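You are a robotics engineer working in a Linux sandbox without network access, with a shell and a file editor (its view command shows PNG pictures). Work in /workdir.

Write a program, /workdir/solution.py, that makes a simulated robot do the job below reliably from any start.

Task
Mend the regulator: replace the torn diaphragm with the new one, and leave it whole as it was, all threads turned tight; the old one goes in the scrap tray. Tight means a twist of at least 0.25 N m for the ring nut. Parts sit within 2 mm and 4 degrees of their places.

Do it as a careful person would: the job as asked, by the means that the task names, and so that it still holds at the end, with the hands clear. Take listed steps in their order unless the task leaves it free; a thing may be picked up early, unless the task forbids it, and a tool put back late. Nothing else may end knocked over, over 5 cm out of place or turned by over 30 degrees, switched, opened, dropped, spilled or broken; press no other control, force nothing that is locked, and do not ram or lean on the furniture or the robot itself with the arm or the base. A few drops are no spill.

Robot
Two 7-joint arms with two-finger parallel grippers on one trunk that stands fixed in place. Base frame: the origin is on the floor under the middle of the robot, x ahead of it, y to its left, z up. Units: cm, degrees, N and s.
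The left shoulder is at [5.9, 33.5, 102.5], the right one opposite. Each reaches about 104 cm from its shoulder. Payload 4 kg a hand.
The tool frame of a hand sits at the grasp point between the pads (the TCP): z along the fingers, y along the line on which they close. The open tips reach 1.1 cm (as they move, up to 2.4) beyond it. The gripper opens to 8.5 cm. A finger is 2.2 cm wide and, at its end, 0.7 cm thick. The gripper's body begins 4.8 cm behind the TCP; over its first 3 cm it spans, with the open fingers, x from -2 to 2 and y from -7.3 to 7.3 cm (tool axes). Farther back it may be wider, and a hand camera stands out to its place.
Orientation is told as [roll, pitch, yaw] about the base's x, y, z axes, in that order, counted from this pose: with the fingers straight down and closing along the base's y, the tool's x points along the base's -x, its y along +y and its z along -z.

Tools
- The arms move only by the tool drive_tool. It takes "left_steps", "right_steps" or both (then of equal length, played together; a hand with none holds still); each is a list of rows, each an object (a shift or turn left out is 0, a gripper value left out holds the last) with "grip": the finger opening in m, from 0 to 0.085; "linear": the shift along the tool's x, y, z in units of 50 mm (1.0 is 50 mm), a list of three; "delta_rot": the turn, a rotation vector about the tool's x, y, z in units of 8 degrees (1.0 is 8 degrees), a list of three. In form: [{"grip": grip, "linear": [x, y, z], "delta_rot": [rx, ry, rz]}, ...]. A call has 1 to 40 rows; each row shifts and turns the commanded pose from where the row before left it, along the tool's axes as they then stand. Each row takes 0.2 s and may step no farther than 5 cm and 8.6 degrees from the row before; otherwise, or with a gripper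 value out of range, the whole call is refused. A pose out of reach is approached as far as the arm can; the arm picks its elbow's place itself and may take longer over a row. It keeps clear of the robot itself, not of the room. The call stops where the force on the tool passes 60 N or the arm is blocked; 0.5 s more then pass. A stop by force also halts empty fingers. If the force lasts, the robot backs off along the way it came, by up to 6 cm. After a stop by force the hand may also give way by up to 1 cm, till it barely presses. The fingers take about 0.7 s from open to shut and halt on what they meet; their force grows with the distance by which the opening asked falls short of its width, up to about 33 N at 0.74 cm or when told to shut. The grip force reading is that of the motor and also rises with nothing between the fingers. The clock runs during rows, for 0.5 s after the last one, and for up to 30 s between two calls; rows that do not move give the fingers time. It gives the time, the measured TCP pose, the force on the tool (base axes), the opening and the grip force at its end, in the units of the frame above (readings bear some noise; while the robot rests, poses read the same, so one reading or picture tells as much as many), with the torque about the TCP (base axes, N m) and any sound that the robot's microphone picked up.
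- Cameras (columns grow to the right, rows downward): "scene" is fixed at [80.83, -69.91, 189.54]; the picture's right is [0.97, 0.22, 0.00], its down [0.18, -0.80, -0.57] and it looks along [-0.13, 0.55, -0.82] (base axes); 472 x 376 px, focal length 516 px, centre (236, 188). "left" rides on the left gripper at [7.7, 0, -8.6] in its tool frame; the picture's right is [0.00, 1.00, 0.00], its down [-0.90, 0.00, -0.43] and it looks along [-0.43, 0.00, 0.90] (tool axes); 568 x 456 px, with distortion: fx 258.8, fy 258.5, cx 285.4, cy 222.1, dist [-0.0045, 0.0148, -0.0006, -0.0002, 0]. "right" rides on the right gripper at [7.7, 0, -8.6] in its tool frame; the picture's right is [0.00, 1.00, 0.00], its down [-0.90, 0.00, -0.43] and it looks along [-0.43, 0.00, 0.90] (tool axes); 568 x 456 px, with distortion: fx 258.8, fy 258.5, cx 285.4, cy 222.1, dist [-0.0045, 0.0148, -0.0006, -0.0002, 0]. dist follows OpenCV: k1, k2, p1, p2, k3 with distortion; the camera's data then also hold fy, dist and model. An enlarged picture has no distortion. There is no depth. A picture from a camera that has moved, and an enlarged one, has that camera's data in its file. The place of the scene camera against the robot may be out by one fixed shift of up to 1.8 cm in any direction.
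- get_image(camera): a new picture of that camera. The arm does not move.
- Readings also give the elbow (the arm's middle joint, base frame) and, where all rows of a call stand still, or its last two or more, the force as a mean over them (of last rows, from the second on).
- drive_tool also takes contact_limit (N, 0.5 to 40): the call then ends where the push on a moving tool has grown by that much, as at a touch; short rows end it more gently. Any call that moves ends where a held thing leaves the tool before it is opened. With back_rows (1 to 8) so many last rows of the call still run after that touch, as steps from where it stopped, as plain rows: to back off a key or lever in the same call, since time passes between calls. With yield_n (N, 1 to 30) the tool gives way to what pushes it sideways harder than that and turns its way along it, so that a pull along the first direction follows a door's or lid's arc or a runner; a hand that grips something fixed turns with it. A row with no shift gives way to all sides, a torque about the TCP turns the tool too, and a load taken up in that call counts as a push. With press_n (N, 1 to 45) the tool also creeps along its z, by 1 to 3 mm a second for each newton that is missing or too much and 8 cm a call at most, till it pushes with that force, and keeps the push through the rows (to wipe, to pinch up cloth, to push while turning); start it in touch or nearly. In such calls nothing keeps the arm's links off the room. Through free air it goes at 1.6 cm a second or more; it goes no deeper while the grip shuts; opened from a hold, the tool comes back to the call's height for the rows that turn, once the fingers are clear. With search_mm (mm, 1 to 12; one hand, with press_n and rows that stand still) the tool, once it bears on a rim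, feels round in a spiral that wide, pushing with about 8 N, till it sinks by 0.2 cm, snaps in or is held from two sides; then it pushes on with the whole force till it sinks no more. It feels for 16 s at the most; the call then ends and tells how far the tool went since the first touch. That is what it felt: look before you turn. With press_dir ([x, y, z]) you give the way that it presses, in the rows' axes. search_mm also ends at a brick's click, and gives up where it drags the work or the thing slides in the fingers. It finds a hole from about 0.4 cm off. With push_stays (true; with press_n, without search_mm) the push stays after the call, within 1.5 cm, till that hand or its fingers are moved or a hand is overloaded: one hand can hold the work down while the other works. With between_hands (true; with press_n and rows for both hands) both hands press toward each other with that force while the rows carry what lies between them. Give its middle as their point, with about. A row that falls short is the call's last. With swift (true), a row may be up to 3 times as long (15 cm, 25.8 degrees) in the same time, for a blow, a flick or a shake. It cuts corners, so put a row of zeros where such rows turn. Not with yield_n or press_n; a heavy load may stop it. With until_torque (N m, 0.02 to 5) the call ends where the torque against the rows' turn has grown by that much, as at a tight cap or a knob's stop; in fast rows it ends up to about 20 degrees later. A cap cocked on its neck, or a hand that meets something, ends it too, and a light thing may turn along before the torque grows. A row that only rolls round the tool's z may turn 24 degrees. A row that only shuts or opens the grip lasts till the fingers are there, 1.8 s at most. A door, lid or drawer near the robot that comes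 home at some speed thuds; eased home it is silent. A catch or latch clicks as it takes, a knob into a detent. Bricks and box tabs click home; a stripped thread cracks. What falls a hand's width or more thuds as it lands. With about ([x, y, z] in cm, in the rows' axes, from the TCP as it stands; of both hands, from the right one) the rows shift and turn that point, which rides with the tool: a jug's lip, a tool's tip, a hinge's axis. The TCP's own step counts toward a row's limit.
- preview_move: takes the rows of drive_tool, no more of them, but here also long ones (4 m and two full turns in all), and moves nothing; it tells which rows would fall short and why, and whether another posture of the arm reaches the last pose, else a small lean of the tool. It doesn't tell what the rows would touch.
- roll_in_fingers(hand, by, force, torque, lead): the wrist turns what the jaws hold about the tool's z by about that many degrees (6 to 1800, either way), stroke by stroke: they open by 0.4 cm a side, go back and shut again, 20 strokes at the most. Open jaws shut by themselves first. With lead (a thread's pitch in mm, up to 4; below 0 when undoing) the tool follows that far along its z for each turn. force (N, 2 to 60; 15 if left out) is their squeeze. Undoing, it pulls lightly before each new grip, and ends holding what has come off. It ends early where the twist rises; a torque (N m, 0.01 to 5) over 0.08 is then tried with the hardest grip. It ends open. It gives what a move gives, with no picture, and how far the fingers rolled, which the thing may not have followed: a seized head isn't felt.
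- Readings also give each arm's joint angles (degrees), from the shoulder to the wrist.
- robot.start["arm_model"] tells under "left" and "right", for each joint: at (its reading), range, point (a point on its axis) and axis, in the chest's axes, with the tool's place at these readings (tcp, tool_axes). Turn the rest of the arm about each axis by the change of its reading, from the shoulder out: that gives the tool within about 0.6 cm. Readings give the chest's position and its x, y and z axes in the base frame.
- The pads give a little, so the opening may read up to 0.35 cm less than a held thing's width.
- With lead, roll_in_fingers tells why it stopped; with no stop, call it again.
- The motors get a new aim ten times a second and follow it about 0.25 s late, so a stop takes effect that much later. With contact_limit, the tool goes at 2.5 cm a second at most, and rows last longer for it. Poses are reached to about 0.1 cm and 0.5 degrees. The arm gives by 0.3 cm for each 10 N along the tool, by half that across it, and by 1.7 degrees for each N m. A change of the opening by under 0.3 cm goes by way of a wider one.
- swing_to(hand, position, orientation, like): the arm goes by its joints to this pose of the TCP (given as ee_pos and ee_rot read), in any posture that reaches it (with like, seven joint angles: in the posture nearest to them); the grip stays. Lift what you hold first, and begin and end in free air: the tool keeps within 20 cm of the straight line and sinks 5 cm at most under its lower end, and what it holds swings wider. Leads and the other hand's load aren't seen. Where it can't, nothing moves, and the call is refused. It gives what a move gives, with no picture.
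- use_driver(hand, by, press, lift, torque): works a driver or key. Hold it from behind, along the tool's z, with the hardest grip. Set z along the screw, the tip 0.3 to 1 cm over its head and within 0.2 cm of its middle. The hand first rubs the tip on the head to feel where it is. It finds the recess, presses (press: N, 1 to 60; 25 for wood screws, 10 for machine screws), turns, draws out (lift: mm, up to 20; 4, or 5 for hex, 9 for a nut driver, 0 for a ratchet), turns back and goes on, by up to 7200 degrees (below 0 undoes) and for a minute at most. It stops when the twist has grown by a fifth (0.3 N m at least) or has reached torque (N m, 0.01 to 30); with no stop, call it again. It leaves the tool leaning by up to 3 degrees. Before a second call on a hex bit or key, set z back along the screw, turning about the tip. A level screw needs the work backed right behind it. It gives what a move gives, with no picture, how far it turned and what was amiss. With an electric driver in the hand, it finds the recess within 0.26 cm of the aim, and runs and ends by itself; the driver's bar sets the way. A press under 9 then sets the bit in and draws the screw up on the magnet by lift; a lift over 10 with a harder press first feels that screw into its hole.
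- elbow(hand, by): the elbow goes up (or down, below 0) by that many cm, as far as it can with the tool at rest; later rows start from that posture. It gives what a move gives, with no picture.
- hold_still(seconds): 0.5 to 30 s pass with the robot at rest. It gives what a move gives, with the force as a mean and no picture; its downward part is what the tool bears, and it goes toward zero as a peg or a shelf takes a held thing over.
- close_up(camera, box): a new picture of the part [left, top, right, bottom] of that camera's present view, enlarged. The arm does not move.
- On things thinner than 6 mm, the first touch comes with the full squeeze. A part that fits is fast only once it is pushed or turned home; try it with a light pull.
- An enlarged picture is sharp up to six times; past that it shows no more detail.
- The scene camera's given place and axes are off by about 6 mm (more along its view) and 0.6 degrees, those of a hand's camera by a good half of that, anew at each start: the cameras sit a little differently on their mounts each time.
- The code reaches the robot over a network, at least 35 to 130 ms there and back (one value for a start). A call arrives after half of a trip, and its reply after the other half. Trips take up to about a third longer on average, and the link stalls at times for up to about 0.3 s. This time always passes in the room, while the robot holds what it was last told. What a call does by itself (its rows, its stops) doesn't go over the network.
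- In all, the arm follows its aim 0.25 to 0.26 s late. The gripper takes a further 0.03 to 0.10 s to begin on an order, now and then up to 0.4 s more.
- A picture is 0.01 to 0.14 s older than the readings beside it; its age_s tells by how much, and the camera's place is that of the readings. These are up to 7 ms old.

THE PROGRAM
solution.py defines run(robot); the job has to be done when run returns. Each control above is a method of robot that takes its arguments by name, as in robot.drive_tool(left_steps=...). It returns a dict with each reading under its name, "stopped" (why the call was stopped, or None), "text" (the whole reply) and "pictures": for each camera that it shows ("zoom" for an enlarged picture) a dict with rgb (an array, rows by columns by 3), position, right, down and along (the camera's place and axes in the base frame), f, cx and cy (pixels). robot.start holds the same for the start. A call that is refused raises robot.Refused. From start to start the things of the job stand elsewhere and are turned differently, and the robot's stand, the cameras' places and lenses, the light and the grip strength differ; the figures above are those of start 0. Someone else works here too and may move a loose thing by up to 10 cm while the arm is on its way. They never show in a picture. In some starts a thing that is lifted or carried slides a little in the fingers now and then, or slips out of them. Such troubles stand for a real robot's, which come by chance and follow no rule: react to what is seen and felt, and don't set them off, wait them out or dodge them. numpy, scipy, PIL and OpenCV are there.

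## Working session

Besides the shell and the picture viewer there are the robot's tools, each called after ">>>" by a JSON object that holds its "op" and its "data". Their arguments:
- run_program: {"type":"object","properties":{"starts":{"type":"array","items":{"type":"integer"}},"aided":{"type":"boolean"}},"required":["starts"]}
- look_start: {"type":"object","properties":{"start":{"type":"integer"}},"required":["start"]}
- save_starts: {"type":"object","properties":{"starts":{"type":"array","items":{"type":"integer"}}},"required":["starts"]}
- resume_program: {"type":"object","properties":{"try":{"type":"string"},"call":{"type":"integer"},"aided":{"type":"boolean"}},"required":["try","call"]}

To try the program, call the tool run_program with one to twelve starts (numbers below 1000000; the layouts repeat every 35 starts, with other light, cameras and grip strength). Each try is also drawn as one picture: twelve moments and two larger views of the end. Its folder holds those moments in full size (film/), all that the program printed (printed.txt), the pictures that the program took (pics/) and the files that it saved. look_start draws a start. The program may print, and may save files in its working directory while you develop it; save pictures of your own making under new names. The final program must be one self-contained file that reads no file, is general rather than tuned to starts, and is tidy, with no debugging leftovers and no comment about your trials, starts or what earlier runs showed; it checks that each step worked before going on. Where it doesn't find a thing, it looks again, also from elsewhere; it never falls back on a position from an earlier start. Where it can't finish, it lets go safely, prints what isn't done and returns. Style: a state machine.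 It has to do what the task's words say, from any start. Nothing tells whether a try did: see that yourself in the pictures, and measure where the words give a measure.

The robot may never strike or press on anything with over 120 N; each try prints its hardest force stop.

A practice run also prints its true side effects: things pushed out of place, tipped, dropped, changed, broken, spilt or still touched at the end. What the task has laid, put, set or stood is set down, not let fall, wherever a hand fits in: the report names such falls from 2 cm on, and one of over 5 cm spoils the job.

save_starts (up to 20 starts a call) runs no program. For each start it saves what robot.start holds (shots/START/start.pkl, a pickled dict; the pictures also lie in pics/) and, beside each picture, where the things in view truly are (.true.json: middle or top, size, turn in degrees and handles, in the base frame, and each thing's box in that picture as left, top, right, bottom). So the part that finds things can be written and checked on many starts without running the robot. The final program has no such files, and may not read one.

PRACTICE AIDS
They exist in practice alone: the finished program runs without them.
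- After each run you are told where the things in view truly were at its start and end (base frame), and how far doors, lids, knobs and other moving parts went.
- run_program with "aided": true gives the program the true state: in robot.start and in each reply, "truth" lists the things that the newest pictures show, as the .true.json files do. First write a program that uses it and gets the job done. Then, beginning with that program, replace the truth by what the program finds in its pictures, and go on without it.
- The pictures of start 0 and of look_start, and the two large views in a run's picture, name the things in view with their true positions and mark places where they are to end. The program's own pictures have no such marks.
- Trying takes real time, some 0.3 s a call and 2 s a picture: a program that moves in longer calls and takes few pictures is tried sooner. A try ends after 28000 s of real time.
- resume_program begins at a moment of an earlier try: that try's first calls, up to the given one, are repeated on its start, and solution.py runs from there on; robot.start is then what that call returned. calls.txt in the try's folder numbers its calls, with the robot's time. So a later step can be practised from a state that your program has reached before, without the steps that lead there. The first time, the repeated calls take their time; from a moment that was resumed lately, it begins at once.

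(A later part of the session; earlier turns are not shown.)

```bash
cd /workdir; cat dev/hand.py
```

```text
# ---------------------------------------------------------------- a hand at work

LEANS = (-30.0, 72.0)   # how far the tool may lean with a part in it
FINGER_PLAY = 1.6       # how much wider than a part the fingers open round it
OPEN = 8.5
GIVE = 0.03             # cm that the arm gives for each newton along the tool
SLIDE = 1.0             # how far a part may sink in the fingers unnoticed
HOVER = SLIDE + 0.9     # how high a part is brought over the place where it is to go
# where room is short, a grip is taken this much higher up and this much less deep
EASINGS = ((0, 0), (0.3, 0), (0, 0.3), (0.3, 0.3), (0.6, 0), (0, 0.6))


def hand_spheres(gap):
    """The fingers, the gripper's body, its camera and the wrist as (x, y, z, radius)."""
    tip, half = tip_reach(gap), gap / 2
    side = [(x, half + y, tip - z, 0.0) for x in (-1.1, 0.0, 1.1)
            for y, z in ((0.05, 0.0), (0.7, 0.0), (0.05, 1.2), (1.5, 1.2), (0.05, 2.4), (1.9, 2.4))]
    side += [(0.0, half + 1.3, tip - 4.4, 1.5), (0.0, 5.3, -6.4, 2.2), (0.0, 1.8, -7.0, 2.2),
             (8.2, 3.5, -9.8, 2.4)]
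    middle = [(8.2, 0.0, -9.8, 2.4), (0.0, 0.0, -9.8, 4.0)]
    middle += [(0.0, 0.0, -z, 5.0) for z in (14.0, 19.0, 25.0, 31.0)]
    return np.vstack([side, np.multiply(side, [1, -1, 1, 1]), middle])


class Grasp(NamedTuple):
    """Where the tool goes to take a part: its offset from the part's base, and its axes."""
    part: Part
    width: float
    offset: np.ndarray
    axes: np.ndarray

    @property
    def point(self):
        return self.part.pose.base + self.offset

    @property
    def hold(self):
        return Hold(self.part, self.width, self.part.pose.seen_from(self.point, self.axes))


@dataclass
class Hold:
    """A part between the fingers: its pose in the tool's frame, and how far pictures err on it."""
    part: Part
    width: float
    pose: Pose
    bias: np.ndarray = field(default_factory=lambda: np.zeros(3))

    def lean_for(self, tilt):
        """The lean of the tool that gives the part this tilt; held by its ends, it stays level."""
        x, y, z = self.pose.axis
        if abs(y) > 0.7:
            return 0.0 if abs(abs(tilt) - 90.0) <= 10.0 else np.inf
        return wrap(np.degrees(np.arctan2(x, -z)) - tilt)

    @property
    def skin(self):
        """Points all over the part, in the tool's frame."""
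        along = self.pose.at(np.linspace(0.0, self.part.shape.height, 3)[:, None])
        return np.vstack([*Body(self.part.shape, self.pose).hulls(), along])

    def tool_point(self, goal, axes):
        """Where the tool is when the part's lowest point is at the goal's height, right over it."""
        middle = axes @ self.pose.at(self.part.shape.height / 2)
        return goal - flat(middle) - UP * (self.skin @ axes[2]).min()


class Hand(Arm):
    """An arm with its gripper and camera, moving among the things on the bench."""

    def __init__(self, link, side, bench):
        super().__init__(link, side)
        self.bench, self.camera = bench, Camera(link, self)
        self.hold = None

    # ------------------------------------------------------------ planning

    def room(self, poses, gap, hold=None, care=1.0, bulk_only=False):
        """For each pose of the tool, how far the hand keeps off everything."""
        spheres = hand_spheres(gap)
        if bulk_only:
            spheres = spheres[spheres[:, 3] > 0]
        points = np.array([point + spheres[:, :3] @ axes.T for point, axes in poses])
        return (self.bench.room(points, hold and hold.part, care) - spheres[:, 3]).min(1)

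    def workable(self, poses, hold, care):
        """At which poses the hand can open and shut round the part, back off and lift it."""
        points, axes = (np.array(column) for column in zip(*poses))
        behind = list(zip(points - 3.0 * axes[..., 2], axes))
        good = np.all([self.spare_reach(points + UP * lift, axes) > care for lift in (0.0, 7.0)], 0)
        for stage, gap in ((poses, hold.width), (poses, hold.width + FINGER_PLAY),
                           (behind, hold.width + FINGER_PLAY)):
            if good.any():
                good &= self.room(stage, gap, hold, care) > 0
        return [pose for pose in compress(poses, good) if self.joints_allow(*pose)]

    def grasps(self, part, slant, care):
        """The ways to take a part with the tool at this slant to its axis, the deepest first."""
        found = []
        grips = [grip for grip in part.grips if abs(slant) == 90 or not grip.by_ends]
        for grip, (rise, back) in product(grips, EASINGS):
            poses = []
            for turn in range(0, 360, 15):
                axes = part.pose.frame @ tool_axes(turn, slant)
                along = part.pose.axis
                if grip.by_ends:
                    axes, along = axes @ turned(UP * 90.0), axes[:, 1] * np.sign(slant)
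                depth = grip.depth - back - tip_reach(grip.width)
                poses.append((part.pose.at(grip.height) + rise * along + depth * axes[:, 2], axes))
            hold = Hold(part, grip.width, part.pose.seen_from(*poses[0]))
            spheres = hand_spheres(grip.width)
            if np.min(Body(part.shape, hold.pose).distance(spheres[:, :3]) - spheres[:, 3]) < 0.07:
                continue
            poses = self.workable(poses, hold, care)
            if poses:
                room = np.minimum(self.room(poses, OPEN, hold, bulk_only=True), 2.5)
                cost = [abs(self.twist(*pose)) / 60 + angle(pose[1][:, 2], -UP) / 10 for pose in poses]
                point, axes = poses[np.argmin(cost - room)]
                found.append(Grasp(part, grip.width, point - part.pose.base, axes))
        return found

    def set_down_pose(self, hold, goals, tilt, care):
        """The first goal at which the part can be let go with this tilt, and the tool's axes."""
        heading, lean = split_axes(self.aim_axes)[1], hold.lean_for(tilt)
        if not LEANS[0] <= lean <= LEANS[1]:
            return None
        for goal in goals:
            twist = self.present_twist() - wrap(self.azimuth(goal) - self.azimuth(self.aim))
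            turns = [turn for turn in range(-330, 331, 15) if abs(twist + turn) < 180]
            choices = [tool_axes(heading + turn, lean) for turn in sorted(turns, key=abs)]
            poses = [(hold.tool_point(goal, axes), axes) for axes in choices]
            for _, axes in self.workable(poses, hold, care):
                if abs(tilt) <= hold.part.topples or self.can_raise(goal, axes, hold):
                    return goal, axes
        return None

    def can_raise(self, goal, axes, hold):
        """Whether a part that is laid down there leaves room to be taken again and stood up."""
        pose = goal + UP * 3.0, tool_axes(bearing(axes @ hold.pose.axis), -25.0)
        return (abs(self.twist(*pose)) < 120 and self.joints_allow(*pose)
                and self.spare_reach(pose[0] + UP * 7.0, pose[1]) > 2.0
                and self.room([pose], OPEN, hold, bulk_only=True)[0] > 1.0)

    # ------------------------------------------------------------ moving

    def go(self, poses, pace=3.0, grip=None, **options):
        """Follow the poses; a load that stirs in the fingers is checked, and carried on."""
        for _ in range(5):
            arrived = self.follow(poses, pace, grip, **options)
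            stirred = "left the tool" in (self.link.now["stopped"] or "")
            self.check_hold()
            if arrived or not stirred:
                return arrived
            nearest = np.argmin([np.linalg.norm(point - self.aim) + angle(axes[:, 0], self.aim_axes[:, 0]) / 8
                                 for point, axes in poses])
            poses = poses[min(nearest + 1, len(poses) - 1):]
        return False

    def clearance(self, poses, grip):
        """For each pose, the room that the hand has, and the part in it even if it slides."""
        rooms = [self.room(poses, gap, self.hold) for gap in {self.gap, grip or self.gap}]
        if self.hold:
            skin = self.hold.skin
            points = np.array([point + skin @ axes.T for point, axes in poses])
            rooms += [self.bench.room(points - UP * sunk, self.hold.part).min(1)
                      for sunk in (0.0, SLIDE)]
        return np.min(rooms, 0)

    def arc(self, point, axes, grip, pace, slope):
        """The way to a pose, raised wherever it must be to clear everything; loads stay low."""
        way = self.sweep(point, axes)
        heights = np.linspace(self.aim[2], point[2], len(way))
        along = np.linspace(0.0, span(point - self.aim), len(way))
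        if self.hold:
            heights[1:-1] = heights.min() + np.minimum(along, along[::-1])[1:-1].clip(0, 8) / 2

        def poses(indices):
            return [(self.drawn_in(flat(way[i][0]) + UP * heights[i], way[i][1]), way[i][1])
                    for i in indices]
        tight = np.arange(len(way))
        while len(tight := tight[self.clearance(poses(tight), grip) < 0.7]):
            heights[tight] += 0.4
            if heights.max() > self.bench.table + 70.0:
                raise Trouble("there is no clear way")
        apart = np.maximum(np.abs(along[:, None] - along) - 0.6 * pace, 0.0)
        heights = (heights - slope * apart).max(1)
        return poses(range(len(way)))

    def cross(self, point, axes, grip):
        """Go straight up, over to the pose and down to it; tells whether the joints allowed it."""
        pace, slope = (1.5, 2.0) if self.hold else (3.0, 0.5)
        arc = self.arc(point, axes, grip, pace, slope)
        for leg, speed, opening in ((arc[:1], 0.7 * pace, None), (arc[1:], pace, grip),
                                    ([(point, axes)], 0.7 * pace, None)):
            needed = leg[-1] is arc[-1] or np.linalg.norm(leg[-1][0] - self.aim) > 0.05
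            if needed and not self.go(leg, speed, opening):
                if self.link.now["stopped"]:
                    raise Trouble(f"the arm was stopped: {self.link.now['stopped']}")
                return False
        return True

    def travel(self, point, axes, grip=None):
        """Go to a pose by a clear way; from a plain posture, if it can't be done from this one."""
        plain = not self.hold and angle(axes[:, 2], -UP) < 45.0
        if not self.cross(point, axes, grip) or (plain and self.wound_up):
            self.unwind()
            if not self.cross(point, axes, grip):
                self.barred.append((point, axes))
                raise OutOfReach("the arm did not get there")

    def stand_off(self, point, axes):
        """Bring the open hand as near to a pose as is clear and within reach."""
        for lift in np.arange(0.0, 30.0):
            pose = self.drawn_in(point + UP * lift, axes), axes
            if self.room([pose], OPEN)[0] > 1.0:
                break
        self.travel(*pose, grip=OPEN)

    def look_from(self, point, axes):
        """For a look it will do to get near the pose."""
        with suppress(OutOfReach):
            self.stand_off(point, axes)

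    def look_at(self, point, twist, lean, distance):
        """Have the point in view, this far beyond the open fingers."""
        axes = tool_axes(self.azimuth(point) + twist, lean)
        self.look_from(point - distance * axes[:, 2], axes)

    def look_down_on(self, point, heading, height):
        """Have the camera straight over the point."""
        poses = [(point + UP * height - axes @ self.camera.offset, axes)
                 for axes in (tool_axes(heading + turn, 15.0) for turn in range(0, 360, 30))]
        poses = [pose for pose in poses if abs(self.twist(*pose)) < MOST_TWIST]
        cost = [max(-self.spare_reach(*pose), 0.0) + abs(wrap(split_axes(pose[1])[1] - heading)) / 180
                for pose in poses]
        self.look_from(*poses[np.argmin(cost - np.minimum(self.room(poses, OPEN), 1.0))])

    def withdraw(self):
        """Open the fingers a little, if they are round something, and back away."""
        width = self.hold.width if self.hold else self.gap
        self.hold, self.in_free_air = None, True
        if width < OPEN - FINGER_PLAY:
            self.set_grip(width + FINGER_PLAY)
        self.move(self.drawn_in(self.aim - 4.5 * self.aim_axes[:, 2], self.aim_axes), pace=1.5)

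    # ------------------------------------------------------------ holding

    def grips(self, width):
        return abs(self.gap - width) < 0.35 and self.reading("gripper_force") > 8.0

    def check_hold(self):
        if self.hold and not self.grips(self.hold.width):
            self.force()
            if not self.grips(self.hold.width):
                part = self.hold.part
                self.bench.lose(part, self.held_pose().base)
                self.withdraw()
                raise Trouble(f"the {part.name} is not in the fingers")

    def held_pose(self):
        return self.hold.pose.carried_to(self.position, self.axes)

    def take(self, grasp):
        """Close in on a part from the pose behind it, and grip it."""
        behind = grasp.point - 3.0 * grasp.axes[:, 2]
        if not (self.move(behind, grasp.axes, pace=2.0, grip=grasp.width + FINGER_PLAY)
                and self.move(grasp.point, pace=0.8, contact_limit=8.0)):
            self.bench.lose(grasp.part, grasp.part.pose.base)
            self.withdraw()
            raise Trouble(f"the fingers met something on the way to the {grasp.part.name}")
        self.set_grip(0.0)
        pose = grasp.part.pose.seen_from(self.position, self.axes)
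        pose.base[1] -= pose.at(grasp.part.shape.height / 2)[1]  # the fingers have centred it
        self.hold = Hold(grasp.part, grasp.width, pose)
        self.check_hold()
        self.bench.lift_out(grasp.part)

    def sight_hold(self):
        """By how much the held part shows off the place where it is thought to be (tool's axes)."""
        part, guess = self.hold.part, self.held_pose()
        if part is self.bench.spring:  # its coils look alike at any height
            return self.hold.bias
        view = self.camera.close(guess.at(part.shape.height / 2), 3.5)
        shifts = [0.08 * unit(flat(self.axes[:, 0])), 0.03 * self.axes[:, 1], 0.5 * UP]
        pose, agreement = fit_shape([view], part.shape, guess, shifts,
                                    others=self.bench.occluders(part))
        return (pose.base - guess.base) @ self.axes if agreement > 0.45 else self.hold.bias

    def note_hold(self):
        """Look at a part that was just gripped, to have something to compare with."""
        self.hold.bias = self.sight_hold().clip(-0.3, 0.3)

    def follow_slide(self):
        self.hold.pose.base = self.hold.pose.base + self.sight_hold() - self.hold.bias

    def height_over(self, level):
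        """How far the held part's lowest point is over this level."""
        return self.position[2] + (self.hold.skin @ self.axes[2]).min() - level

    def lower(self, level, overshoot=0.5):
        """Lower the part till it touches something."""
        self.in_free_air = False
        way = [(self.aim - UP * (self.height_over(level) + overshoot), self.aim_axes)]
        if self.go(way, 0.3, contact_limit=3.5):
            raise Trouble(f"the {self.hold.part.name} found nothing to rest on")

    def set_down(self, goal, axes):
        """Carry the part over a goal on the table or in the tray and let it go there."""
        part = self.hold.part
        self.travel(self.hold.tool_point(goal + UP * HOVER, axes), axes)
        self.lower(goal[2], 1.2)
        if self.height_over(goal[2]) > 1.5:
            self.bench.map.block(goal, part.shape.radius + 2.0)
            raise Trouble(f"something is in the way of the {part.name}")
        pose = self.held_pose()
        part.last_seen = flat(pose.base) + UP * goal[2]
        if pose.tilt < 20.0:
            part.pose = Pose(part.last_seen)
        self.withdraw()

    def press(self, rows, **options):
        """Push the part straight down for a while, the way that the options say."""
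        self.link.call("drive_tool", **{f"{self.side}_steps": [{}] * rows}, press_n=6.0,
                       press_dir=(-UP @ self.aim_axes).round(4).tolist(), **options)
        self.aim = self.position - UP * GIVE * self.reading("ft_force")[2]
        self.aim_axes = self.axes
        self.check_hold()

    def is_down(self, level, slack):
        """Whether the part is down at this level; it may seem too high only for having slid."""
        if self.height_over(level) > slack:
            self.follow_slide()
        return self.height_over(level) < slack

    def insert(self, axes):
        """Carry the part over the regulator, feel it into its place and let it go."""
        part = self.hold.part
        goal = self.bench.fitted_pose(part).base
        ready = flat(goal) + UP * (self.bench.top() + HOVER)
        self.travel(self.hold.tool_point(ready, axes), axes)
        self.follow_slide()
        self.go([(flat(self.hold.tool_point(ready, axes)) + UP * self.aim[2], axes)], 0.5)
        self.lower(goal[2])
        if not self.is_down(goal[2], part.slack / 2):
            for rows, options in ((18, {"yield_n": 1.0}), (3, {"search_mm": 3.5}),
                                  (3, {"search_mm": 5.0})):
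                self.press(rows, **options)
                if self.is_down(goal[2], part.slack):
                    break
            else:
                self.bench.in_doubt = True
                raise Trouble(f"the {part.name} does not go in")
        self.bench.put_in(part)
        self.withdraw()

    def roll(self, degrees, rise=0.0, spin=8.0, **options):
        """Turn the upright tool about its own axis, anticlockwise from above."""
        shares = np.linspace(0.0, 1.0, int(abs(degrees) // 20) + 2)[1:]
        return self.follow([(self.aim + UP * rise * share, turned(UP * degrees * share) @ self.aim_axes)
                            for share in shares], spin=spin, **options)
```

```bash
cd /workdir; cat dev/bench.py dev/stray.py
```

```text
# ---------------------------------------------------------------- what is known of the bench

SEAT_HEIGHT = 5.5       # of the diaphragm's seat over the table
NUT_TIGHT = 5.4         # of the nut's underside when it is screwed home
THREAD_LENGTH, THREAD_PITCH = 0.6, 0.2


class Grip(NamedTuple):
    """A way to hold a part: the tips go `depth` past the point of its axis at `height`."""
    width: float
    height: float
    depth: float
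    by_ends: bool = False


@dataclass(eq=False)
class Part:
    """A loose part. Its pose is None while nobody knows where it is."""
    name: str
    shape: Shape
    colour: str
    fitted_height: float  # of its underside over the table, when put into the regulator
    slack: float          # felt this much too high, it still counts as in
    grips: tuple
    topples: float        # let go with up to this tilt, it falls on its feet
    lying_tilts: tuple    # the other tilts with which it stays at rest
    pose: Pose = None
    last_seen: np.ndarray = None
    balked: int = 0       # how often there was no way to move it

    @property
    def release_tilts(self):
        """The tilts with which it may be let go, best first; laid down, it takes a second round."""
        tilts = np.linspace(0.0, self.topples, 2 + int(self.topples // 12))[1:]
        return [0.0] + [sign * tilt for tilt in (*tilts, *self.lying_tilts) for sign in (1, -1)]

    @property
    def body(self):
        return Body(self.shape, self.pose)

    @property
    def middle(self):
        return self.pose.at(self.shape.height / 2)


class Bench:
    """The regulator, its parts and what stands round them."""

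    def __init__(self):
        self.nut = Part("ring nut", NUT, "brass", NUT_TIGHT + THREAD_LENGTH, 0.28,
                        (Grip(5.68, 0.8, 0.55), Grip(1.6, 0.8, -0.5, True)), 50.0, (85.0, 180.0))
        self.bonnet = Part("bonnet", BONNET, "brass", SEAT_HEIGHT + 0.4, 0.3,
                           (Grip(2.97, 2.7, 0.7), Grip(2.97, 3.4, 0.9), Grip(4.2, 0.1, 0.9),
                            Grip(4.65, 2.3, 0.9, True)), 15.0, (100.0,))
        self.spring = Part("spring", SPRING, "coiled", SEAT_HEIGHT + 0.6, 1.1,
                           (Grip(1.95, 1.9, 0.6), Grip(1.95, 2.9, 0.6), Grip(1.95, -0.1, 0.6),
                            Grip(3.4, 1.7, 0.6, True)), 5.0, (90.0,))
        grips = Grip(1.19, 1.6, 0.53), Grip(4.15, 0.2, 0.9)
        self.new = Part("new diaphragm", DISC, "orange", SEAT_HEIGHT, 0.4, grips, 50.0, (130.0,))
        self.old = Part("torn diaphragm", TORN, "dull", SEAT_HEIGHT, 0.4, grips, 140.0, (130.0,))
        self.whole = [self.new, self.spring, self.bonnet, self.nut]
        self.parts = [*self.whole, self.old]
        self.stack = []  # the parts in the regulator, from the bottom up
        self.in_doubt = False  # whether something may have upset them
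        self.foot = self.yaw = self.tray = self.board = self.map = None

    @property
    def table(self):
        return self.foot[2]

    def fitted_pose(self, part):
        return Pose(self.foot + UP * part.fitted_height)

    def put_in(self, part):
        part.pose = self.fitted_pose(part)
        self.stack.append(part)
        self.in_doubt = False

    def lift_out(self, part):
        if part in self.stack:
            self.stack.remove(part)
        part.pose = None

    def lose(self, part, point):
        self.lift_out(part)
        part.last_seen = point
        self.in_doubt |= span(point - self.foot) < 9.0

    def top(self):
        """The height of the regulator with the parts that are in it."""
        return max([self.table + SEAT_HEIGHT + NECK.height]
                   + [part.pose.base[2] + part.shape.height for part in self.stack])

    def stands_free(self, part):
        """Whether the part is upright on the table, with nothing right beside it."""
        if part.pose.tilt > 4.0 or abs(part.pose.base[2] - self.table) > 0.3:
            return False
        return self.keeps_off(part, part.body, 0.3)

    def keeps_off(self, part, body, distance):
        """Whether the part, filling this body, is so far from all other things."""
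        skin = np.vstack(body.hulls())
        return all(solid.distance(skin).min() > distance for solid, _ in self.obstacles(part))

    def settle(self, part):
        """On the open table a part rests at one of a few tilts; correct a pose near to that."""
        for tilt in (0.0, *part.lying_tilts):
            if abs(part.pose.tilt - tilt) < 20.0:
                axis = turned(tilt * unit(np.cross(UP, part.pose.axis))) @ UP
                body = Body(part.shape, Pose(part.middle - axis * part.shape.height / 2, axis))
                sink = body.lowest - self.table
                body.pose.base[2] -= sink
                if abs(sink) < 0.6 and self.keeps_off(part, body, 0.0):
                    part.pose = body.pose

    def sits_right(self, part):
        """Whether the part is in its place in the regulator; the nut may be screwed down."""
        off = part.pose.base - self.fitted_pose(part).base
        lowest = -0.35 - (THREAD_LENGTH if part is self.nut else 0.0)
        return span(off) < 0.35 and lowest < off[2] < 0.35 and part.pose.tilt < 4.0

    def over_tray(self, point):
        return bool(self.tray) and self.tray.distance(flat(point) + UP * self.tray.middle[2]) < -0.5

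    def level_under(self, point):
        return self.table + TRAY_FLOOR * self.over_tray(point)

    def housing(self):
        """The regulator's body with its ports."""
        return [Body(NECK, Pose(self.foot + UP * SEAT_HEIGHT)),
                standing_box(self.foot, self.yaw, 2.6, 2.2, 4.4),
                Body(PORTS, Pose(self.foot + UP * 2.8, towards(self.yaw)))]

    def plate(self, height=0.6):
        return standing_box(self.foot, self.yaw, 6.5, 3.8, height)

    def tray_walls(self):
        middle, axes, half = self.tray
        return [Box(middle + axes @ (side * way * (half - 0.15)), axes, np.where(way, 0.15, half))
                for way, side in product(np.eye(3)[:2], (-1, 1))]

    def bodies(self, without=None):
        return [part.body for part in self.parts if part.pose and part is not without]

    def obstacles(self, without=None):
        """The solids on the table, each with the berth that it is given."""
        solids = [(self.board, 2.5)] if self.board else []
        if self.yaw is None:
            return solids
        solids += [*zip(self.housing(), (0.1, 0.5, 0.5)), (self.plate(1.0), 0.2)]
        solids += [(part.body, 0.05 if part in self.stack else 0.9)
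                   for part in self.parts if part.pose and part is not without]
        if self.in_doubt and any(part.pose is None and part is not without for part in self.parts):
            solids.append((standing_box(self.foot, self.yaw, 3.5, 3.5, self.top() - self.table), 2.5))
        if self.tray:
            middle, axes, half = self.tray
            floor = standing_box(middle - UP * half[2], bearing(axes[:, 0]), *half[:2], TRAY_FLOOR)
            solids += [(floor, 0.1)] + [(wall, 0.9) for wall in self.tray_walls()]
        return solids

    def room(self, points, without=None, care=1.0):
        """How far each point keeps outside the berths of the table and of all that is on it."""
        return np.min([points[..., 2] - self.table - 0.12 * care]
                      + [solid.distance(points) - care * berth
                         for solid, berth in self.obstacles(without)], 0)

    def occluders(self, without=None):
        """The round things that may hide a part's edges."""
        return [solid for solid in self.housing() if isinstance(solid, Body)] + self.bodies(without)

    def explained(self, view, without=None, point=None):
        """The pixels that show the hand, the housing, the leaflet or a part whose place is known.

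        In the search for a part the tray's walls count too. Given a point, the grey housing is
        left out where it lies behind a coloured part there.
        """
        solids = self.housing() + self.bodies(without)
        if without and self.tray:
            solids += self.tray_walls()
        if point is not None and without.colour in view.colours and point[2] > self.table + SEAT_HEIGHT:
            solids = solids[2:]
        mask = view.hidden | view.cover([hull for solid in solids for hull in solid.hulls(0.15)])
        return mask | view.cover_box(self.board) if self.board else mask

    def exposure(self):
        """For each degree round the regulator: how readily a part would roll off the table there."""
        reach = np.arange(8.0, 46.0)
        rays = self.foot + reach[:, None] * np.array([towards(turn) for turn in range(360)])[:, None]
        walled = np.zeros(rays.shape[:2], bool)
        for wall in filter(None, (self.board, self.tray)):
            walled |= (wall.distance(rays + UP) < 1.5) & (self.map.at(self.map.bare_radius, rays) == 0)
        off = ~self.map.holds(rays) & ~np.logical_or.accumulate(walled, 1)
        return gaussian_filter1d(0.3 * ~walled.any(1) + off.mean(1), 25.0, mode="wrap")

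    def free_spots(self, part, reachable):
        """Roomy places on the bare table near the regulator, on its sheltered side if may be."""
        points = self.map.points[::2, ::2].reshape(-1, 3)
        room = np.min([self.map.at(self.map.bare_radius, points)]
                      + [solid.distance(points + UP * 0.3) for solid, _ in self.obstacles(part)], 0)
        room -= part.shape.radius
        way = points - self.foot
        turn = np.degrees(np.arctan2(way[:, 1], way[:, 0])).astype(int)
        cost = (np.linalg.norm(way, axis=1) + 2.0 * np.maximum(4.0 - room, 0.0)
                + np.maximum(10.0 - self.map.at(self.map.to_edge, points), 0.0)
                + 30.0 * self.exposure()[turn])
        cost[(room < 1.8) | ~reachable(points)] = np.inf
        spots = []
        while len(spots) < 20 and np.isfinite(cost.min()):
            spots.append(points[cost.argmin()])
            cost[np.linalg.norm(points - spots[-1], axis=1) < 2.0 + 0.3 * len(spots)] = np.inf
        return spots

    def surroundings(self):
        """Points on the table round the regulator, the nearest first."""
        points = [self.foot + radius * towards(self.yaw + turn)
                  for radius, step in ((18.0, 90), (36.0, 45)) for turn in range(0, 360, step)]
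        return [self.foot] + [point for point in points if self.map.holds(point)
                              and not (self.board and self.board.distance(point) < 2.0)]

    def stray_points(self, part, views):
        """Where something of the part's colour shows that is not accounted for, the likeliest first."""
        seen, longest = [], part.shape.height + 2.0 * part.shape.radius + 1.5
        for view in views:
            scale = view.f / (view.position[2] - self.table)
            mask = part_mask(view, part.colour, scale, self.explained(view, part))
            for points in blobs(view, mask, self.table + 0.5, 2.0, 45.0):
                middle, length, width, _ = outline_box(points)
                if self.map.holds(middle):
                    seen.append((middle, min(width / part.shape.radius, longest / length, 1.0) ** 2))

        def worth(point):
            votes = sum(vote for other, vote in seen if span(point - other) < 2.5)
            return votes - span(point - part.last_seen) / 100.0
        found = []
        for point in sorted((point for point, _ in seen), key=worth, reverse=True):
            if all(span(point - other) > 2.5 for other in found):
                found.append(point)
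        return found


# ---------------------------------------------------------------- parts that have gone astray

def part_mask(view, colour, scale, unknown):
    """The pixels that may show a part. Coils show by their texture, dull rubber by its shade too."""
    def disc(size):
        return cv2.getStructuringElement(cv2.MORPH_ELLIPSE, (int(size * scale) | 1,) * 2)

    def blur(image, size):
        return cv2.GaussianBlur(image, (0, 0), size * scale + 0.3)
    light, thinnest = np.log(view.rgb.mean(2) + 20.0), 1.0
    if colour in view.colours:
        mask, thinnest = view.colours[colour], 0.25
    elif colour == "coiled":
        mask = blur(np.abs(blur(light, 0.03) - blur(light, 0.11)), 0.11) > 0.035
    else:
        light = blur(light, 0.02)
        mask = ((np.hypot(*np.gradient(light)) * scale > 0.8)
                | (light < cv2.morphologyEx(light, cv2.MORPH_CLOSE, np.ones(disc(5.5).shape)) - 0.3))
    if colour not in view.colours:
        unknown = unknown | view.colours["red"] | view.colours["blue"]
    mask = cv2.morphologyEx((mask & ~unknown).astype(np.uint8), cv2.MORPH_CLOSE, disc(0.35))
    for contour in cv2.findContours(mask, cv2.RETR_CCOMP, cv2.CHAIN_APPROX_NONE)[0]:
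        if cv2.contourArea(contour) < 16.0 * scale ** 2:
            cv2.drawContours(mask, [contour], -1, 1, -1)
    return cv2.morphologyEx(mask, cv2.MORPH_OPEN, disc(thinnest)) > 0


def patch_near(view, colour, unknown, point):
    """The convex outline, filled, of the patch of a colour that is large and near the point."""
    scale = view.scale(point)
    mask, gap = part_mask(view, colour, scale, unknown), 3.0 if colour in view.colours else 0.5
    joined = cv2.dilate(mask.astype(np.uint8), np.ones((int(gap * scale) | 1,) * 2))
    count, labels, _, centres = cv2.connectedComponentsWithStats(joined)
    if count < 2:
        return None
    off = np.linalg.norm(centres[1:] - view.project(point), axis=1) / scale
    label = 1 + np.argmax(np.bincount(labels[mask], minlength=count)[1:] / (4.0 + off ** 2))
    outline = cv2.convexHull(np.argwhere(mask & (labels == label))[:, ::-1].astype(np.int32))
    return cv2.fillConvexPoly(np.zeros(mask.shape, np.uint8), outline, 1) > 0


def poses_by_outline(bench, part, views, point):
    """Poses at which a part's outline covers what shows near the point, each with its overlap."""
    overlaps, across, pulls = [], np.zeros((3, 3)), np.zeros(3)
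    for view in views:
        unknown = bench.explained(view, part, point)
        patch = patch_near(view, part.colour, unknown, point)
        if patch is not None:
            overlaps.append(Overlap(view, patch, unknown, point, 12.0))
            ray = view.ray(np.argwhere(patch).mean(0)[::-1])
            across += np.eye(3) - np.outer(ray, ray)
            pulls += view.position - ray * (ray @ view.position)
    if len(overlaps) < 2:
        return []
    middle = np.linalg.solve(across + 1e-3 * np.eye(3), pulls + 1e-3 * point)
    shape = Shape(part.shape.tiers[:1], ()) if part.colour == "orange" else part.shape

    def cover(pose):
        corners = np.vstack(Body(shape, pose).hulls(0.06))
        return np.mean([overlap([corners]) for overlap in overlaps])

    def free(axis, x):
        frame = Pose(middle, axis).frame @ turned([x[3], x[4], 0.0])
        return centred(shape, middle + x[:3], frame @ UP)

    def resting(axis, x):
        pose = free(turned(UP * x[2]) @ axis, [x[0], x[1], 0.0, 0.0, 0.0])
        pose.base[2] += bench.level_under(middle) - Body(part.shape, pose).lowest
        return pose

    def best(pose, tilts, steps, count):
        axes = [turned(tilt * towards(turn)) @ UP
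                for tilt in tilts for turn in range(0, 360 if tilt % 180 else 1, 45)]
        for axis in sorted(axes, key=lambda axis: -cover(pose(axis, np.zeros(5))))[:count]:
            x, fit = climb(lambda x, axis=axis: cover(pose(axis, x)), steps)
            yield pose(axis, x), fit
    found = list(best(free, (0, 40, 90, 135, 180), [0.4, 0.4, 0.6, 12.0, 12.0], 3))
    found += [(pose, fit + 0.05) for tilts, count in (([0], 1), (part.lying_tilts, 4))
              for pose, fit in best(resting, tilts, [0.4, 0.4, 15.0], count)
              if bench.keeps_off(part, Body(part.shape, pose), -0.2)]
    return sorted(found, key=lambda item: -item[1])


def poses_by_edges(shape, views, middle):
    """Poses near a point, upright or cocked, the one at which a shape's edges fit best first."""
    moves = block(*[np.arange(-2.0, 2.0, 0.12)] * 3)
    grids = []
    for view in views:
        step = 0.12 * view.scale(middle)
        cells = np.rint((view.project(middle + moves) - view.project(middle)) / step)
        cells, index = np.unique(cells, axis=0, return_inverse=True)
        grids.append((step * cells, step, index.ravel()))
    found = []
    for tilt, count in ((0, 1), (15, 6), (30, 10), (45, 14)):
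        for turn in np.linspace(0.0, 360.0, count, endpoint=False):
            pose = centred(shape, middle, turned(tilt * towards(turn)) @ UP)
            tracers = [Tracer(view, shape, pose, ()) for view in views]
            fits = sum(tracer.fits(shifts, step)[index]
                       for tracer, (shifts, step, index) in zip(tracers, grids))
            found.append((fits.max() / (1 + sum(len(tracer.pixels) for tracer in tracers)),
                          Pose(pose.base + moves[fits.argmax()], pose.axis)))
    return [pose for _, pose in sorted(found, key=lambda item: -item[0])]


def centred(shape, middle, axis):
    return Pose(middle - axis * shape.height / 2, axis)


def upended(pose, height):
    return Pose(pose.at(height), -pose.axis)


def seat_is_empty(bench, views):
    """Whether the brass ring at the bottom of the regulator's neck shows from above."""
    view = min(views, key=lambda view: span(view.position - bench.foot))
    ring = [bench.foot + 0.39 * towards(turn) + UP * (SEAT_HEIGHT + 0.1) for turn in range(0, 360, 15)]
    return np.mean(view.lookup(view.colours["brass"], view.project(ring))) > 0.4


def evidence(views, shape, pose, others):
    """The share of a shape's edges that the views, each by itself, bear out; and their number."""
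    counts = [len(Tracer(view, shape, pose, others).pixels) for view in views]
    shares = [fit_shape([view], shape, pose, 0.03 * view.axes.T[:2], (), others)[1] for view in views]
    return np.dot(shares, counts) / max(sum(counts), 1), sum(counts)


def locate(bench, part, views, point):
    """The pose of a part that lies any way up near the point, or None if it is not there."""
    shape, others, home = part.shape, bench.occluders(part), bench.fitted_pose(part)

    def borne_out(seeds, play, least=0.46):
        for seed in seeds:
            pose, agreement = fit_shape(views, shape, seed, play * np.eye(3),
                                        7.0 * seed.frame.T[:2], others)
            if agreement > 0.33:
                share, count = evidence(views, shape, pose, others)
                if share > least:
                    yield pose, 1.0 + (share - 0.25) * count

    outlines = [item for item in poses_by_outline(bench, part, views, point) if item[1] > 0.55]
    seeds = []
    if part is not bench.spring:
        thickness = shape.tiers[0][1] if part is bench.new else shape.height
        for found, _ in outlines[:6]:
            for pose in (found, upended(found, thickness)):
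                if all(angle(pose.axis, other.axis) > 10.0 for other in seeds):
                    seeds.append(pose)
    found = list(borne_out(seeds, 0.25))
    if span(point - bench.foot) < 1.0 and not (part is bench.old and seat_is_empty(bench, views)):
        found += borne_out([home], 0.1)
        if not found:
            perched = poses_by_edges(shape, views, home.at(shape.height / 2 + 1.2))
            found += borne_out(perched[:4], 0.2, least=0.5)
    found += [(pose, fit) for pose, fit in outlines if fit > 0.7]
    for pose, _ in sorted(found, key=lambda item: -item[1]):
        if Body(shape, pose).lowest > bench.table - 0.5:
            return upended(pose, shape.height) if part is bench.spring and pose.tilt > 90 else pose
    return None
```

```bash
cd /workdir; cat dev/motion.py dev/shapes.py
```

```text
"""Mend the regulator: take it apart, swap the diaphragm, put it together and tighten the nut."""
from collections import Counter
from contextlib import suppress
from dataclasses import dataclass, field
from enum import Enum, auto
from functools import cache, cached_property
from itertools import combinations, compress, product
from typing import NamedTuple

import cv2
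import numpy as np
from scipy.ndimage import gaussian_filter1d
from scipy.spatial.transform import Rotation

UP = np.array([0.0, 0.0, 1.0])
MOST_TWIST = 135.0  # of the wrist, either way
FOLDED = 29.0       # the least distance from shoulder to wrist


# ---------------------------------------------------------------- geometry

def unit(v):
    v = np.asarray(v, float)
    return v / (np.linalg.norm(v, axis=-1, keepdims=True) + 1e-12)


def wrap(deg):
    return (deg + 180.0) % 360.0 - 180.0


def towards(deg):
    return np.array([np.cos(np.radians(deg)), np.sin(np.radians(deg)), 0.0])


def bearing(v):
    return float(np.degrees(np.arctan2(v[1], v[0])))


def flat(v):
    return np.array([v[0], v[1], 0.0])


def span(v):
    """Length of the horizontal part of v."""
    return float(np.hypot(v[0], v[1]))


def angle(a, b):
    return float(np.degrees(np.arccos(np.clip(unit(a) @ unit(b), -1.0, 1.0))))


def turned(rotvec_deg):
    return Rotation.from_rotvec(rotvec_deg, degrees=True).as_matrix()


def rotvec(matrix):
    return Rotation.from_matrix(matrix).as_rotvec(degrees=True)


def swing(a, b):
    """The shortest turn that takes direction a to direction b, as a rotation vector."""
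    return unit(np.cross(a, b)) * angle(a, b)


def tool_axes(heading, lean=0.0):
    """Fingers down with the camera on the side of `heading`; the tips lean to that side."""
    return turned(UP * heading) @ turned([0.0, -lean, 0.0]) @ np.diag([1.0, -1.0, -1.0])


def split_axes(axes):
    """A tool's axes as its swing away from straight down and its heading."""
    away = swing(-UP, axes[:, 2])
    return away, bearing((turned(away).T @ axes)[:, 0])


def tip_reach(gap):
    """How far the finger tips stand beyond the TCP at this opening."""
    return 2.4 - 1.3 * (gap / 8.5) ** 2


# ---------------------------------------------------------------- the arms

class Trouble(Exception):
    """A step did not work out; the state machine looks again and decides what comes next."""


class OutOfReach(Trouble):
    """The arm's joints did not let it get to a pose."""


class Link:
    """The robot together with its newest readings."""

    def __init__(self, robot):
        self.robot = robot
        self.now = dict(robot.start)

    def call(self, control, **arguments):
        try:
            reply = getattr(self.robot, control)(**arguments)
        except self.robot.Refused as refusal:
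            raise Trouble(f"{control} was refused: {refusal}") from None
        self.now.update(reply)
        return reply


class Arm:
    """One arm: keeps track of its commanded pose and turns poses into rows."""

    def __init__(self, link, side):
        self.link, self.side = link, side
        model = link.now["arm_model"][side]
        joints = np.array(model["point"])
        self.shoulder = np.array(link.now["chest position"]) + [*joints[0][:2], joints[1][2]]
        self.hand_length = np.linalg.norm(model["tcp"] - joints[5])
        self.upper_arm = np.linalg.norm(joints[3] - joints[1])
        self.forearm = np.linalg.norm(joints[5] - joints[3])
        self.length = self.upper_arm + self.forearm - 1.5
        self.barred = []  # poses that the arm could not get to
        self.wrist_sign = np.sign(model["axis"][6][2])
        self.free_height = max(self.position[2], self.shoulder[2]) + 4.0
        self.home = flat(self.shoulder) + [30.0, 0.0, self.free_height + 8.0]
        self.home_posture = [*self.reading("joint angles")[:6].tolist(), 0.0]
        self.aim, self.aim_axes = self.position, self.axes
        self.in_free_air = True

    def reading(self, name):
        return np.array(self.link.now[f"{self.side}_{name}"], float)

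    @property
    def position(self):
        return self.reading("ee_pos")

    @property
    def axes(self):
        turn = Rotation.from_euler("xyz", self.reading("ee_rot"), degrees=True)
        return turn.as_matrix() @ np.diag([-1.0, 1.0, -1.0])

    @property
    def gap(self):
        return float(self.reading("finger_gap"))

    @property
    def wrist(self):
        """The last joint's angle, counted anticlockwise from above."""
        return self.wrist_sign * self.reading("joint angles")[6]

    @property
    def wound_up(self):
        """Whether the wrist has flipped over, as may happen when the tool leans far."""
        bent = abs(self.reading("joint angles")[5]) > 35.0
        return bent and abs(self.present_twist() - self.wrist) > 70.0

    def azimuth(self, point):
        return bearing(point - self.shoulder)

    def twist(self, point, axes):
        """The last joint's angle, roughly, with the tool at this pose."""
        return wrap(split_axes(axes)[1] - self.azimuth(point))

    def spare_reach(self, point, axes):
        wrist = point - self.hand_length * axes[..., 2]
        return self.length - np.linalg.norm(wrist - self.shoulder, axis=-1)

    def wrist_bend(self, point, axes):
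        """The angle between forearm and tool at a pose, with the elbow up."""
        way = point - self.hand_length * axes[:, 2] - self.shoulder
        far = np.linalg.norm(way)
        cosine = (self.forearm ** 2 + far ** 2 - self.upper_arm ** 2) / (2 * self.forearm * far)
        dip = np.degrees(np.arccos(np.clip(cosine, -1.0, 1.0))) * unit(np.cross(UP, way))
        return angle(turned(dip) @ way, axes[:, 2])

    def joints_allow(self, point, axes):
        """Whether elbow and wrist keep off their end stops at a pose that is within reach."""
        barred = any(span(point - other) < 10.0 and np.linalg.norm(rotvec(axes.T @ turn)) < 35.0
                     for other, turn in self.barred)
        return (abs(self.twist(point, axes)) < MOST_TWIST and self.wrist_bend(point, axes) < 112.0
                and self.spare_reach(point, axes) < self.length - FOLDED - 2.0 and not barred)

    def drawn_in(self, point, axes):
        """The point, moved level as far as it lies out of reach."""
        wrist = point - self.hand_length * axes[:, 2] - self.shoulder
        limits = np.sqrt(np.maximum(np.square([FOLDED, self.length]) - wrist[2] ** 2, 0.0))
        return point + unit(flat(wrist)) * (np.clip(span(wrist), *limits) - span(wrist))

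    def present_twist(self):
        return self.wrist + wrap(self.twist(self.aim, self.aim_axes) - self.wrist)

    def sweep(self, point, axes):
        """Poses on the straight way to a pose, both ends too; the wrist keeps off its end stop."""
        away0, heading0 = split_axes(self.aim_axes)
        away1 = split_axes(axes)[0]
        change = (self.twist(point, axes) - self.present_twist()
                  + wrap(self.azimuth(point) - self.azimuth(self.aim)))
        count = 2 + int(np.linalg.norm(point - self.aim) / 0.6
                        + (abs(change) + np.linalg.norm(away1 - away0)) / 10.0)
        return [(self.aim + s * (point - self.aim),
                 turned(away0 + s * (away1 - away0)) @ tool_axes(heading0 + s * change))
                for s in np.linspace(0.0, 1.0, count)]

    def move(self, point, axes=None, pace=3.0, grip=None, **options):
        """Go straight to a pose; tells whether the arm got there without a stop."""
        point = np.asarray(point, float)
        poses = [(point, self.aim_axes)] if axes is None else self.sweep(point, axes)
        return self.follow(poses, pace, grip, **options)

    def shift(self, by, **options):
        return self.move(self.aim + by, **options)

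    def follow(self, poses, pace=3.0, grip=None, spin=8.0, **options):
        """Run along a list of poses in rows of at most `pace` cm and `spin` degrees."""
        poses = [(self.aim, self.aim_axes)] + list(poses)
        cost = np.cumsum([0.0] + [
            max(np.linalg.norm(b[0] - a[0]) / pace,
                np.linalg.norm(rotvec(a[1].T @ b[1])) / spin, 1e-9)
            for a, b in zip(poses, poses[1:])])
        count = int(np.ceil(cost[-1]))
        stations = []
        for s in np.arange(1, count + 1) * cost[-1] / count:
            i = min(int(np.searchsorted(cost, s)), len(poses) - 1)
            (p0, a0), (p1, a1) = poses[i - 1], poses[i]
            share = (s - cost[i - 1]) / (cost[i] - cost[i - 1])
            stations.append((p0 + share * (p1 - p0), a0 @ turned(share * rotvec(a0.T @ a1))))
        return all(self.drive(stations[i:i + 40], grip, **options)
                   for i in range(0, count, 40))

    def drive(self, stations, grip=None, **options):
        rows, (point, axes) = [], (self.aim, self.aim_axes)
        for next_point, next_axes in stations:
            rows.append({"linear": (axes.T @ (next_point - point) / 5.0).round(6).tolist(),
                         "delta_rot": (rotvec(axes.T @ next_axes) / 8.0).round(6).tolist()})
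            point, axes = next_point, next_axes
        if grip is not None:
            rows[0]["grip"] = float(np.clip(grip, 0.0, 8.5)) / 100.0
        reply = self.link.call("drive_tool", **{f"{self.side}_steps": rows}, **options)
        arrived = not reply["stopped"] and "out of reach" not in reply["text"]
        if arrived:
            self.aim, self.aim_axes = point, axes
            if np.linalg.norm(self.reading("ft_force")) < 2.0 and self.in_free_air:
                self.trim_aim()
        elif "on the row's line" in (reply["stopped"] or ""):
            way = unit(point - self.aim)
            self.aim = self.aim + way * (way @ (self.position - self.aim))
            if np.linalg.norm(rotvec(axes.T @ self.aim_axes)) > 0.01:
                self.aim, self.aim_axes = self.position, self.axes
        else:
            self.aim, self.aim_axes = self.position, self.axes
        return arrived

    def rise(self):
        """Go up into free air and bring the tool upright, rolling away from the wrist's end stop."""
        excess = self.wrist - np.clip(self.wrist, -MOST_TWIST, MOST_TWIST)
        axes = tool_axes(split_axes(self.aim_axes)[1] - excess)
        self.follow([(self.drawn_in(flat(self.aim) + UP * self.free_height, axes), axes)])

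    def unwind(self):
        """Swing the arm back into a plain posture."""
        self.rise()
        self.link.call("swing_to", hand=self.side, position=self.home.tolist(),
                       orientation=[0.0, 0.0, 180.0], like=self.home_posture)
        self.aim, self.aim_axes = self.position, self.axes

    def park(self):
        """Go up and out of the way, in front of the own shoulder."""
        self.rise()
        axes = tool_axes(np.copysign(90.0, self.present_twist()))
        if self.wound_up or not self.move(self.home, axes):
            self.unwind()

        self.drive([(self.aim, self.aim_axes)], opening)

    def force(self, rows=4):
        """The mean force on the resting tool."""
        self.link.call("drive_tool", **{f"{self.side}_steps": [{}] * rows})
        return self.reading("mean force")

    def trim_aim(self):
        """In free air the measured pose scatters round the commanded one: lean towards it."""
        miss, skew = self.position - self.aim, rotvec(self.axes @ self.aim_axes.T)
        self.aim = self.aim + miss * (0.15 if np.linalg.norm(miss) < 0.16 else 0.7)
        self.aim_axes = turned(skew * (0.15 if np.linalg.norm(skew) < 0.6 else 0.7)) @ self.aim_axes


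NUT = Shape(tiers=((0.0, 1.3, 2.5, 2.73), (1.3, 1.58, 1.64, 2.73)),
            rings=((2.785, 1.62, 0.0, ANY), (2.825, 0.1, 0.0, WARMER), (1.57, 1.625, 0.0, ANY),
                   (2.47, -0.01, 0.0, ANY)))
BONNET = Shape(tiers=((0.0, 0.68, 0.0, 2.04), (0.68, 4.12, 0.0, 1.43), (4.12, 4.44, 0.0, 1.2),
                      (4.44, 4.6, 0.0, 0.62)),
               rings=((2.11, 0.44, 0.0, WARMER), (2.075, 0.72, 0.0, ANY), (1.465, 4.15, 0.0, ANY),
                      (1.247, 4.47, 0.0, ANY), (0.673, 4.635, 0.0, COOLER),
                      (2.09, -0.01, 0.0, ANY), (1.3, -0.01, 0.0, ANY)),
               walls=((1.48, 1.0, 3.7, ANY),))
SPRING = Shape(tiers=((0.0, 2.9, 0.74, 0.9), (2.9, 3.4, 0.8, 0.84)),
               rings=((0.835, 3.15, 0.06, LIGHTER), (0.835, 3.15, -0.06, DARKER),
                      (0.835, 0.25, -0.12, DARKER)),
               walls=((0.955, 0.4, 2.8, ANY),))
DISC = Shape(tiers=((0.0, 0.35, 0.0, 2.02), (0.35, 0.49, 0.0, 1.28), (0.49, 2.2, 0.0, 0.54)),
             rings=((2.06, 0.385, 0.0, WARMER), (1.33, 0.52, 0.0, COOLER), (0.49, 2.17, 0.1, ANY),
                    (2.06, -0.01, 0.0, WARMER)))
TORN = Shape(DISC.tiers, tuple(ring[:3] + (ANY,) for ring in DISC.rings))
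NECK = Shape(tiers=((-1.5, 0.88, 2.24, 2.42),), rings=())
PORTS = Shape(tiers=((-6.1, 6.1, 0.0, 1.25),), rings=())
WHOLE_TOP = NUT.with_part(BONNET, 0.5)
```

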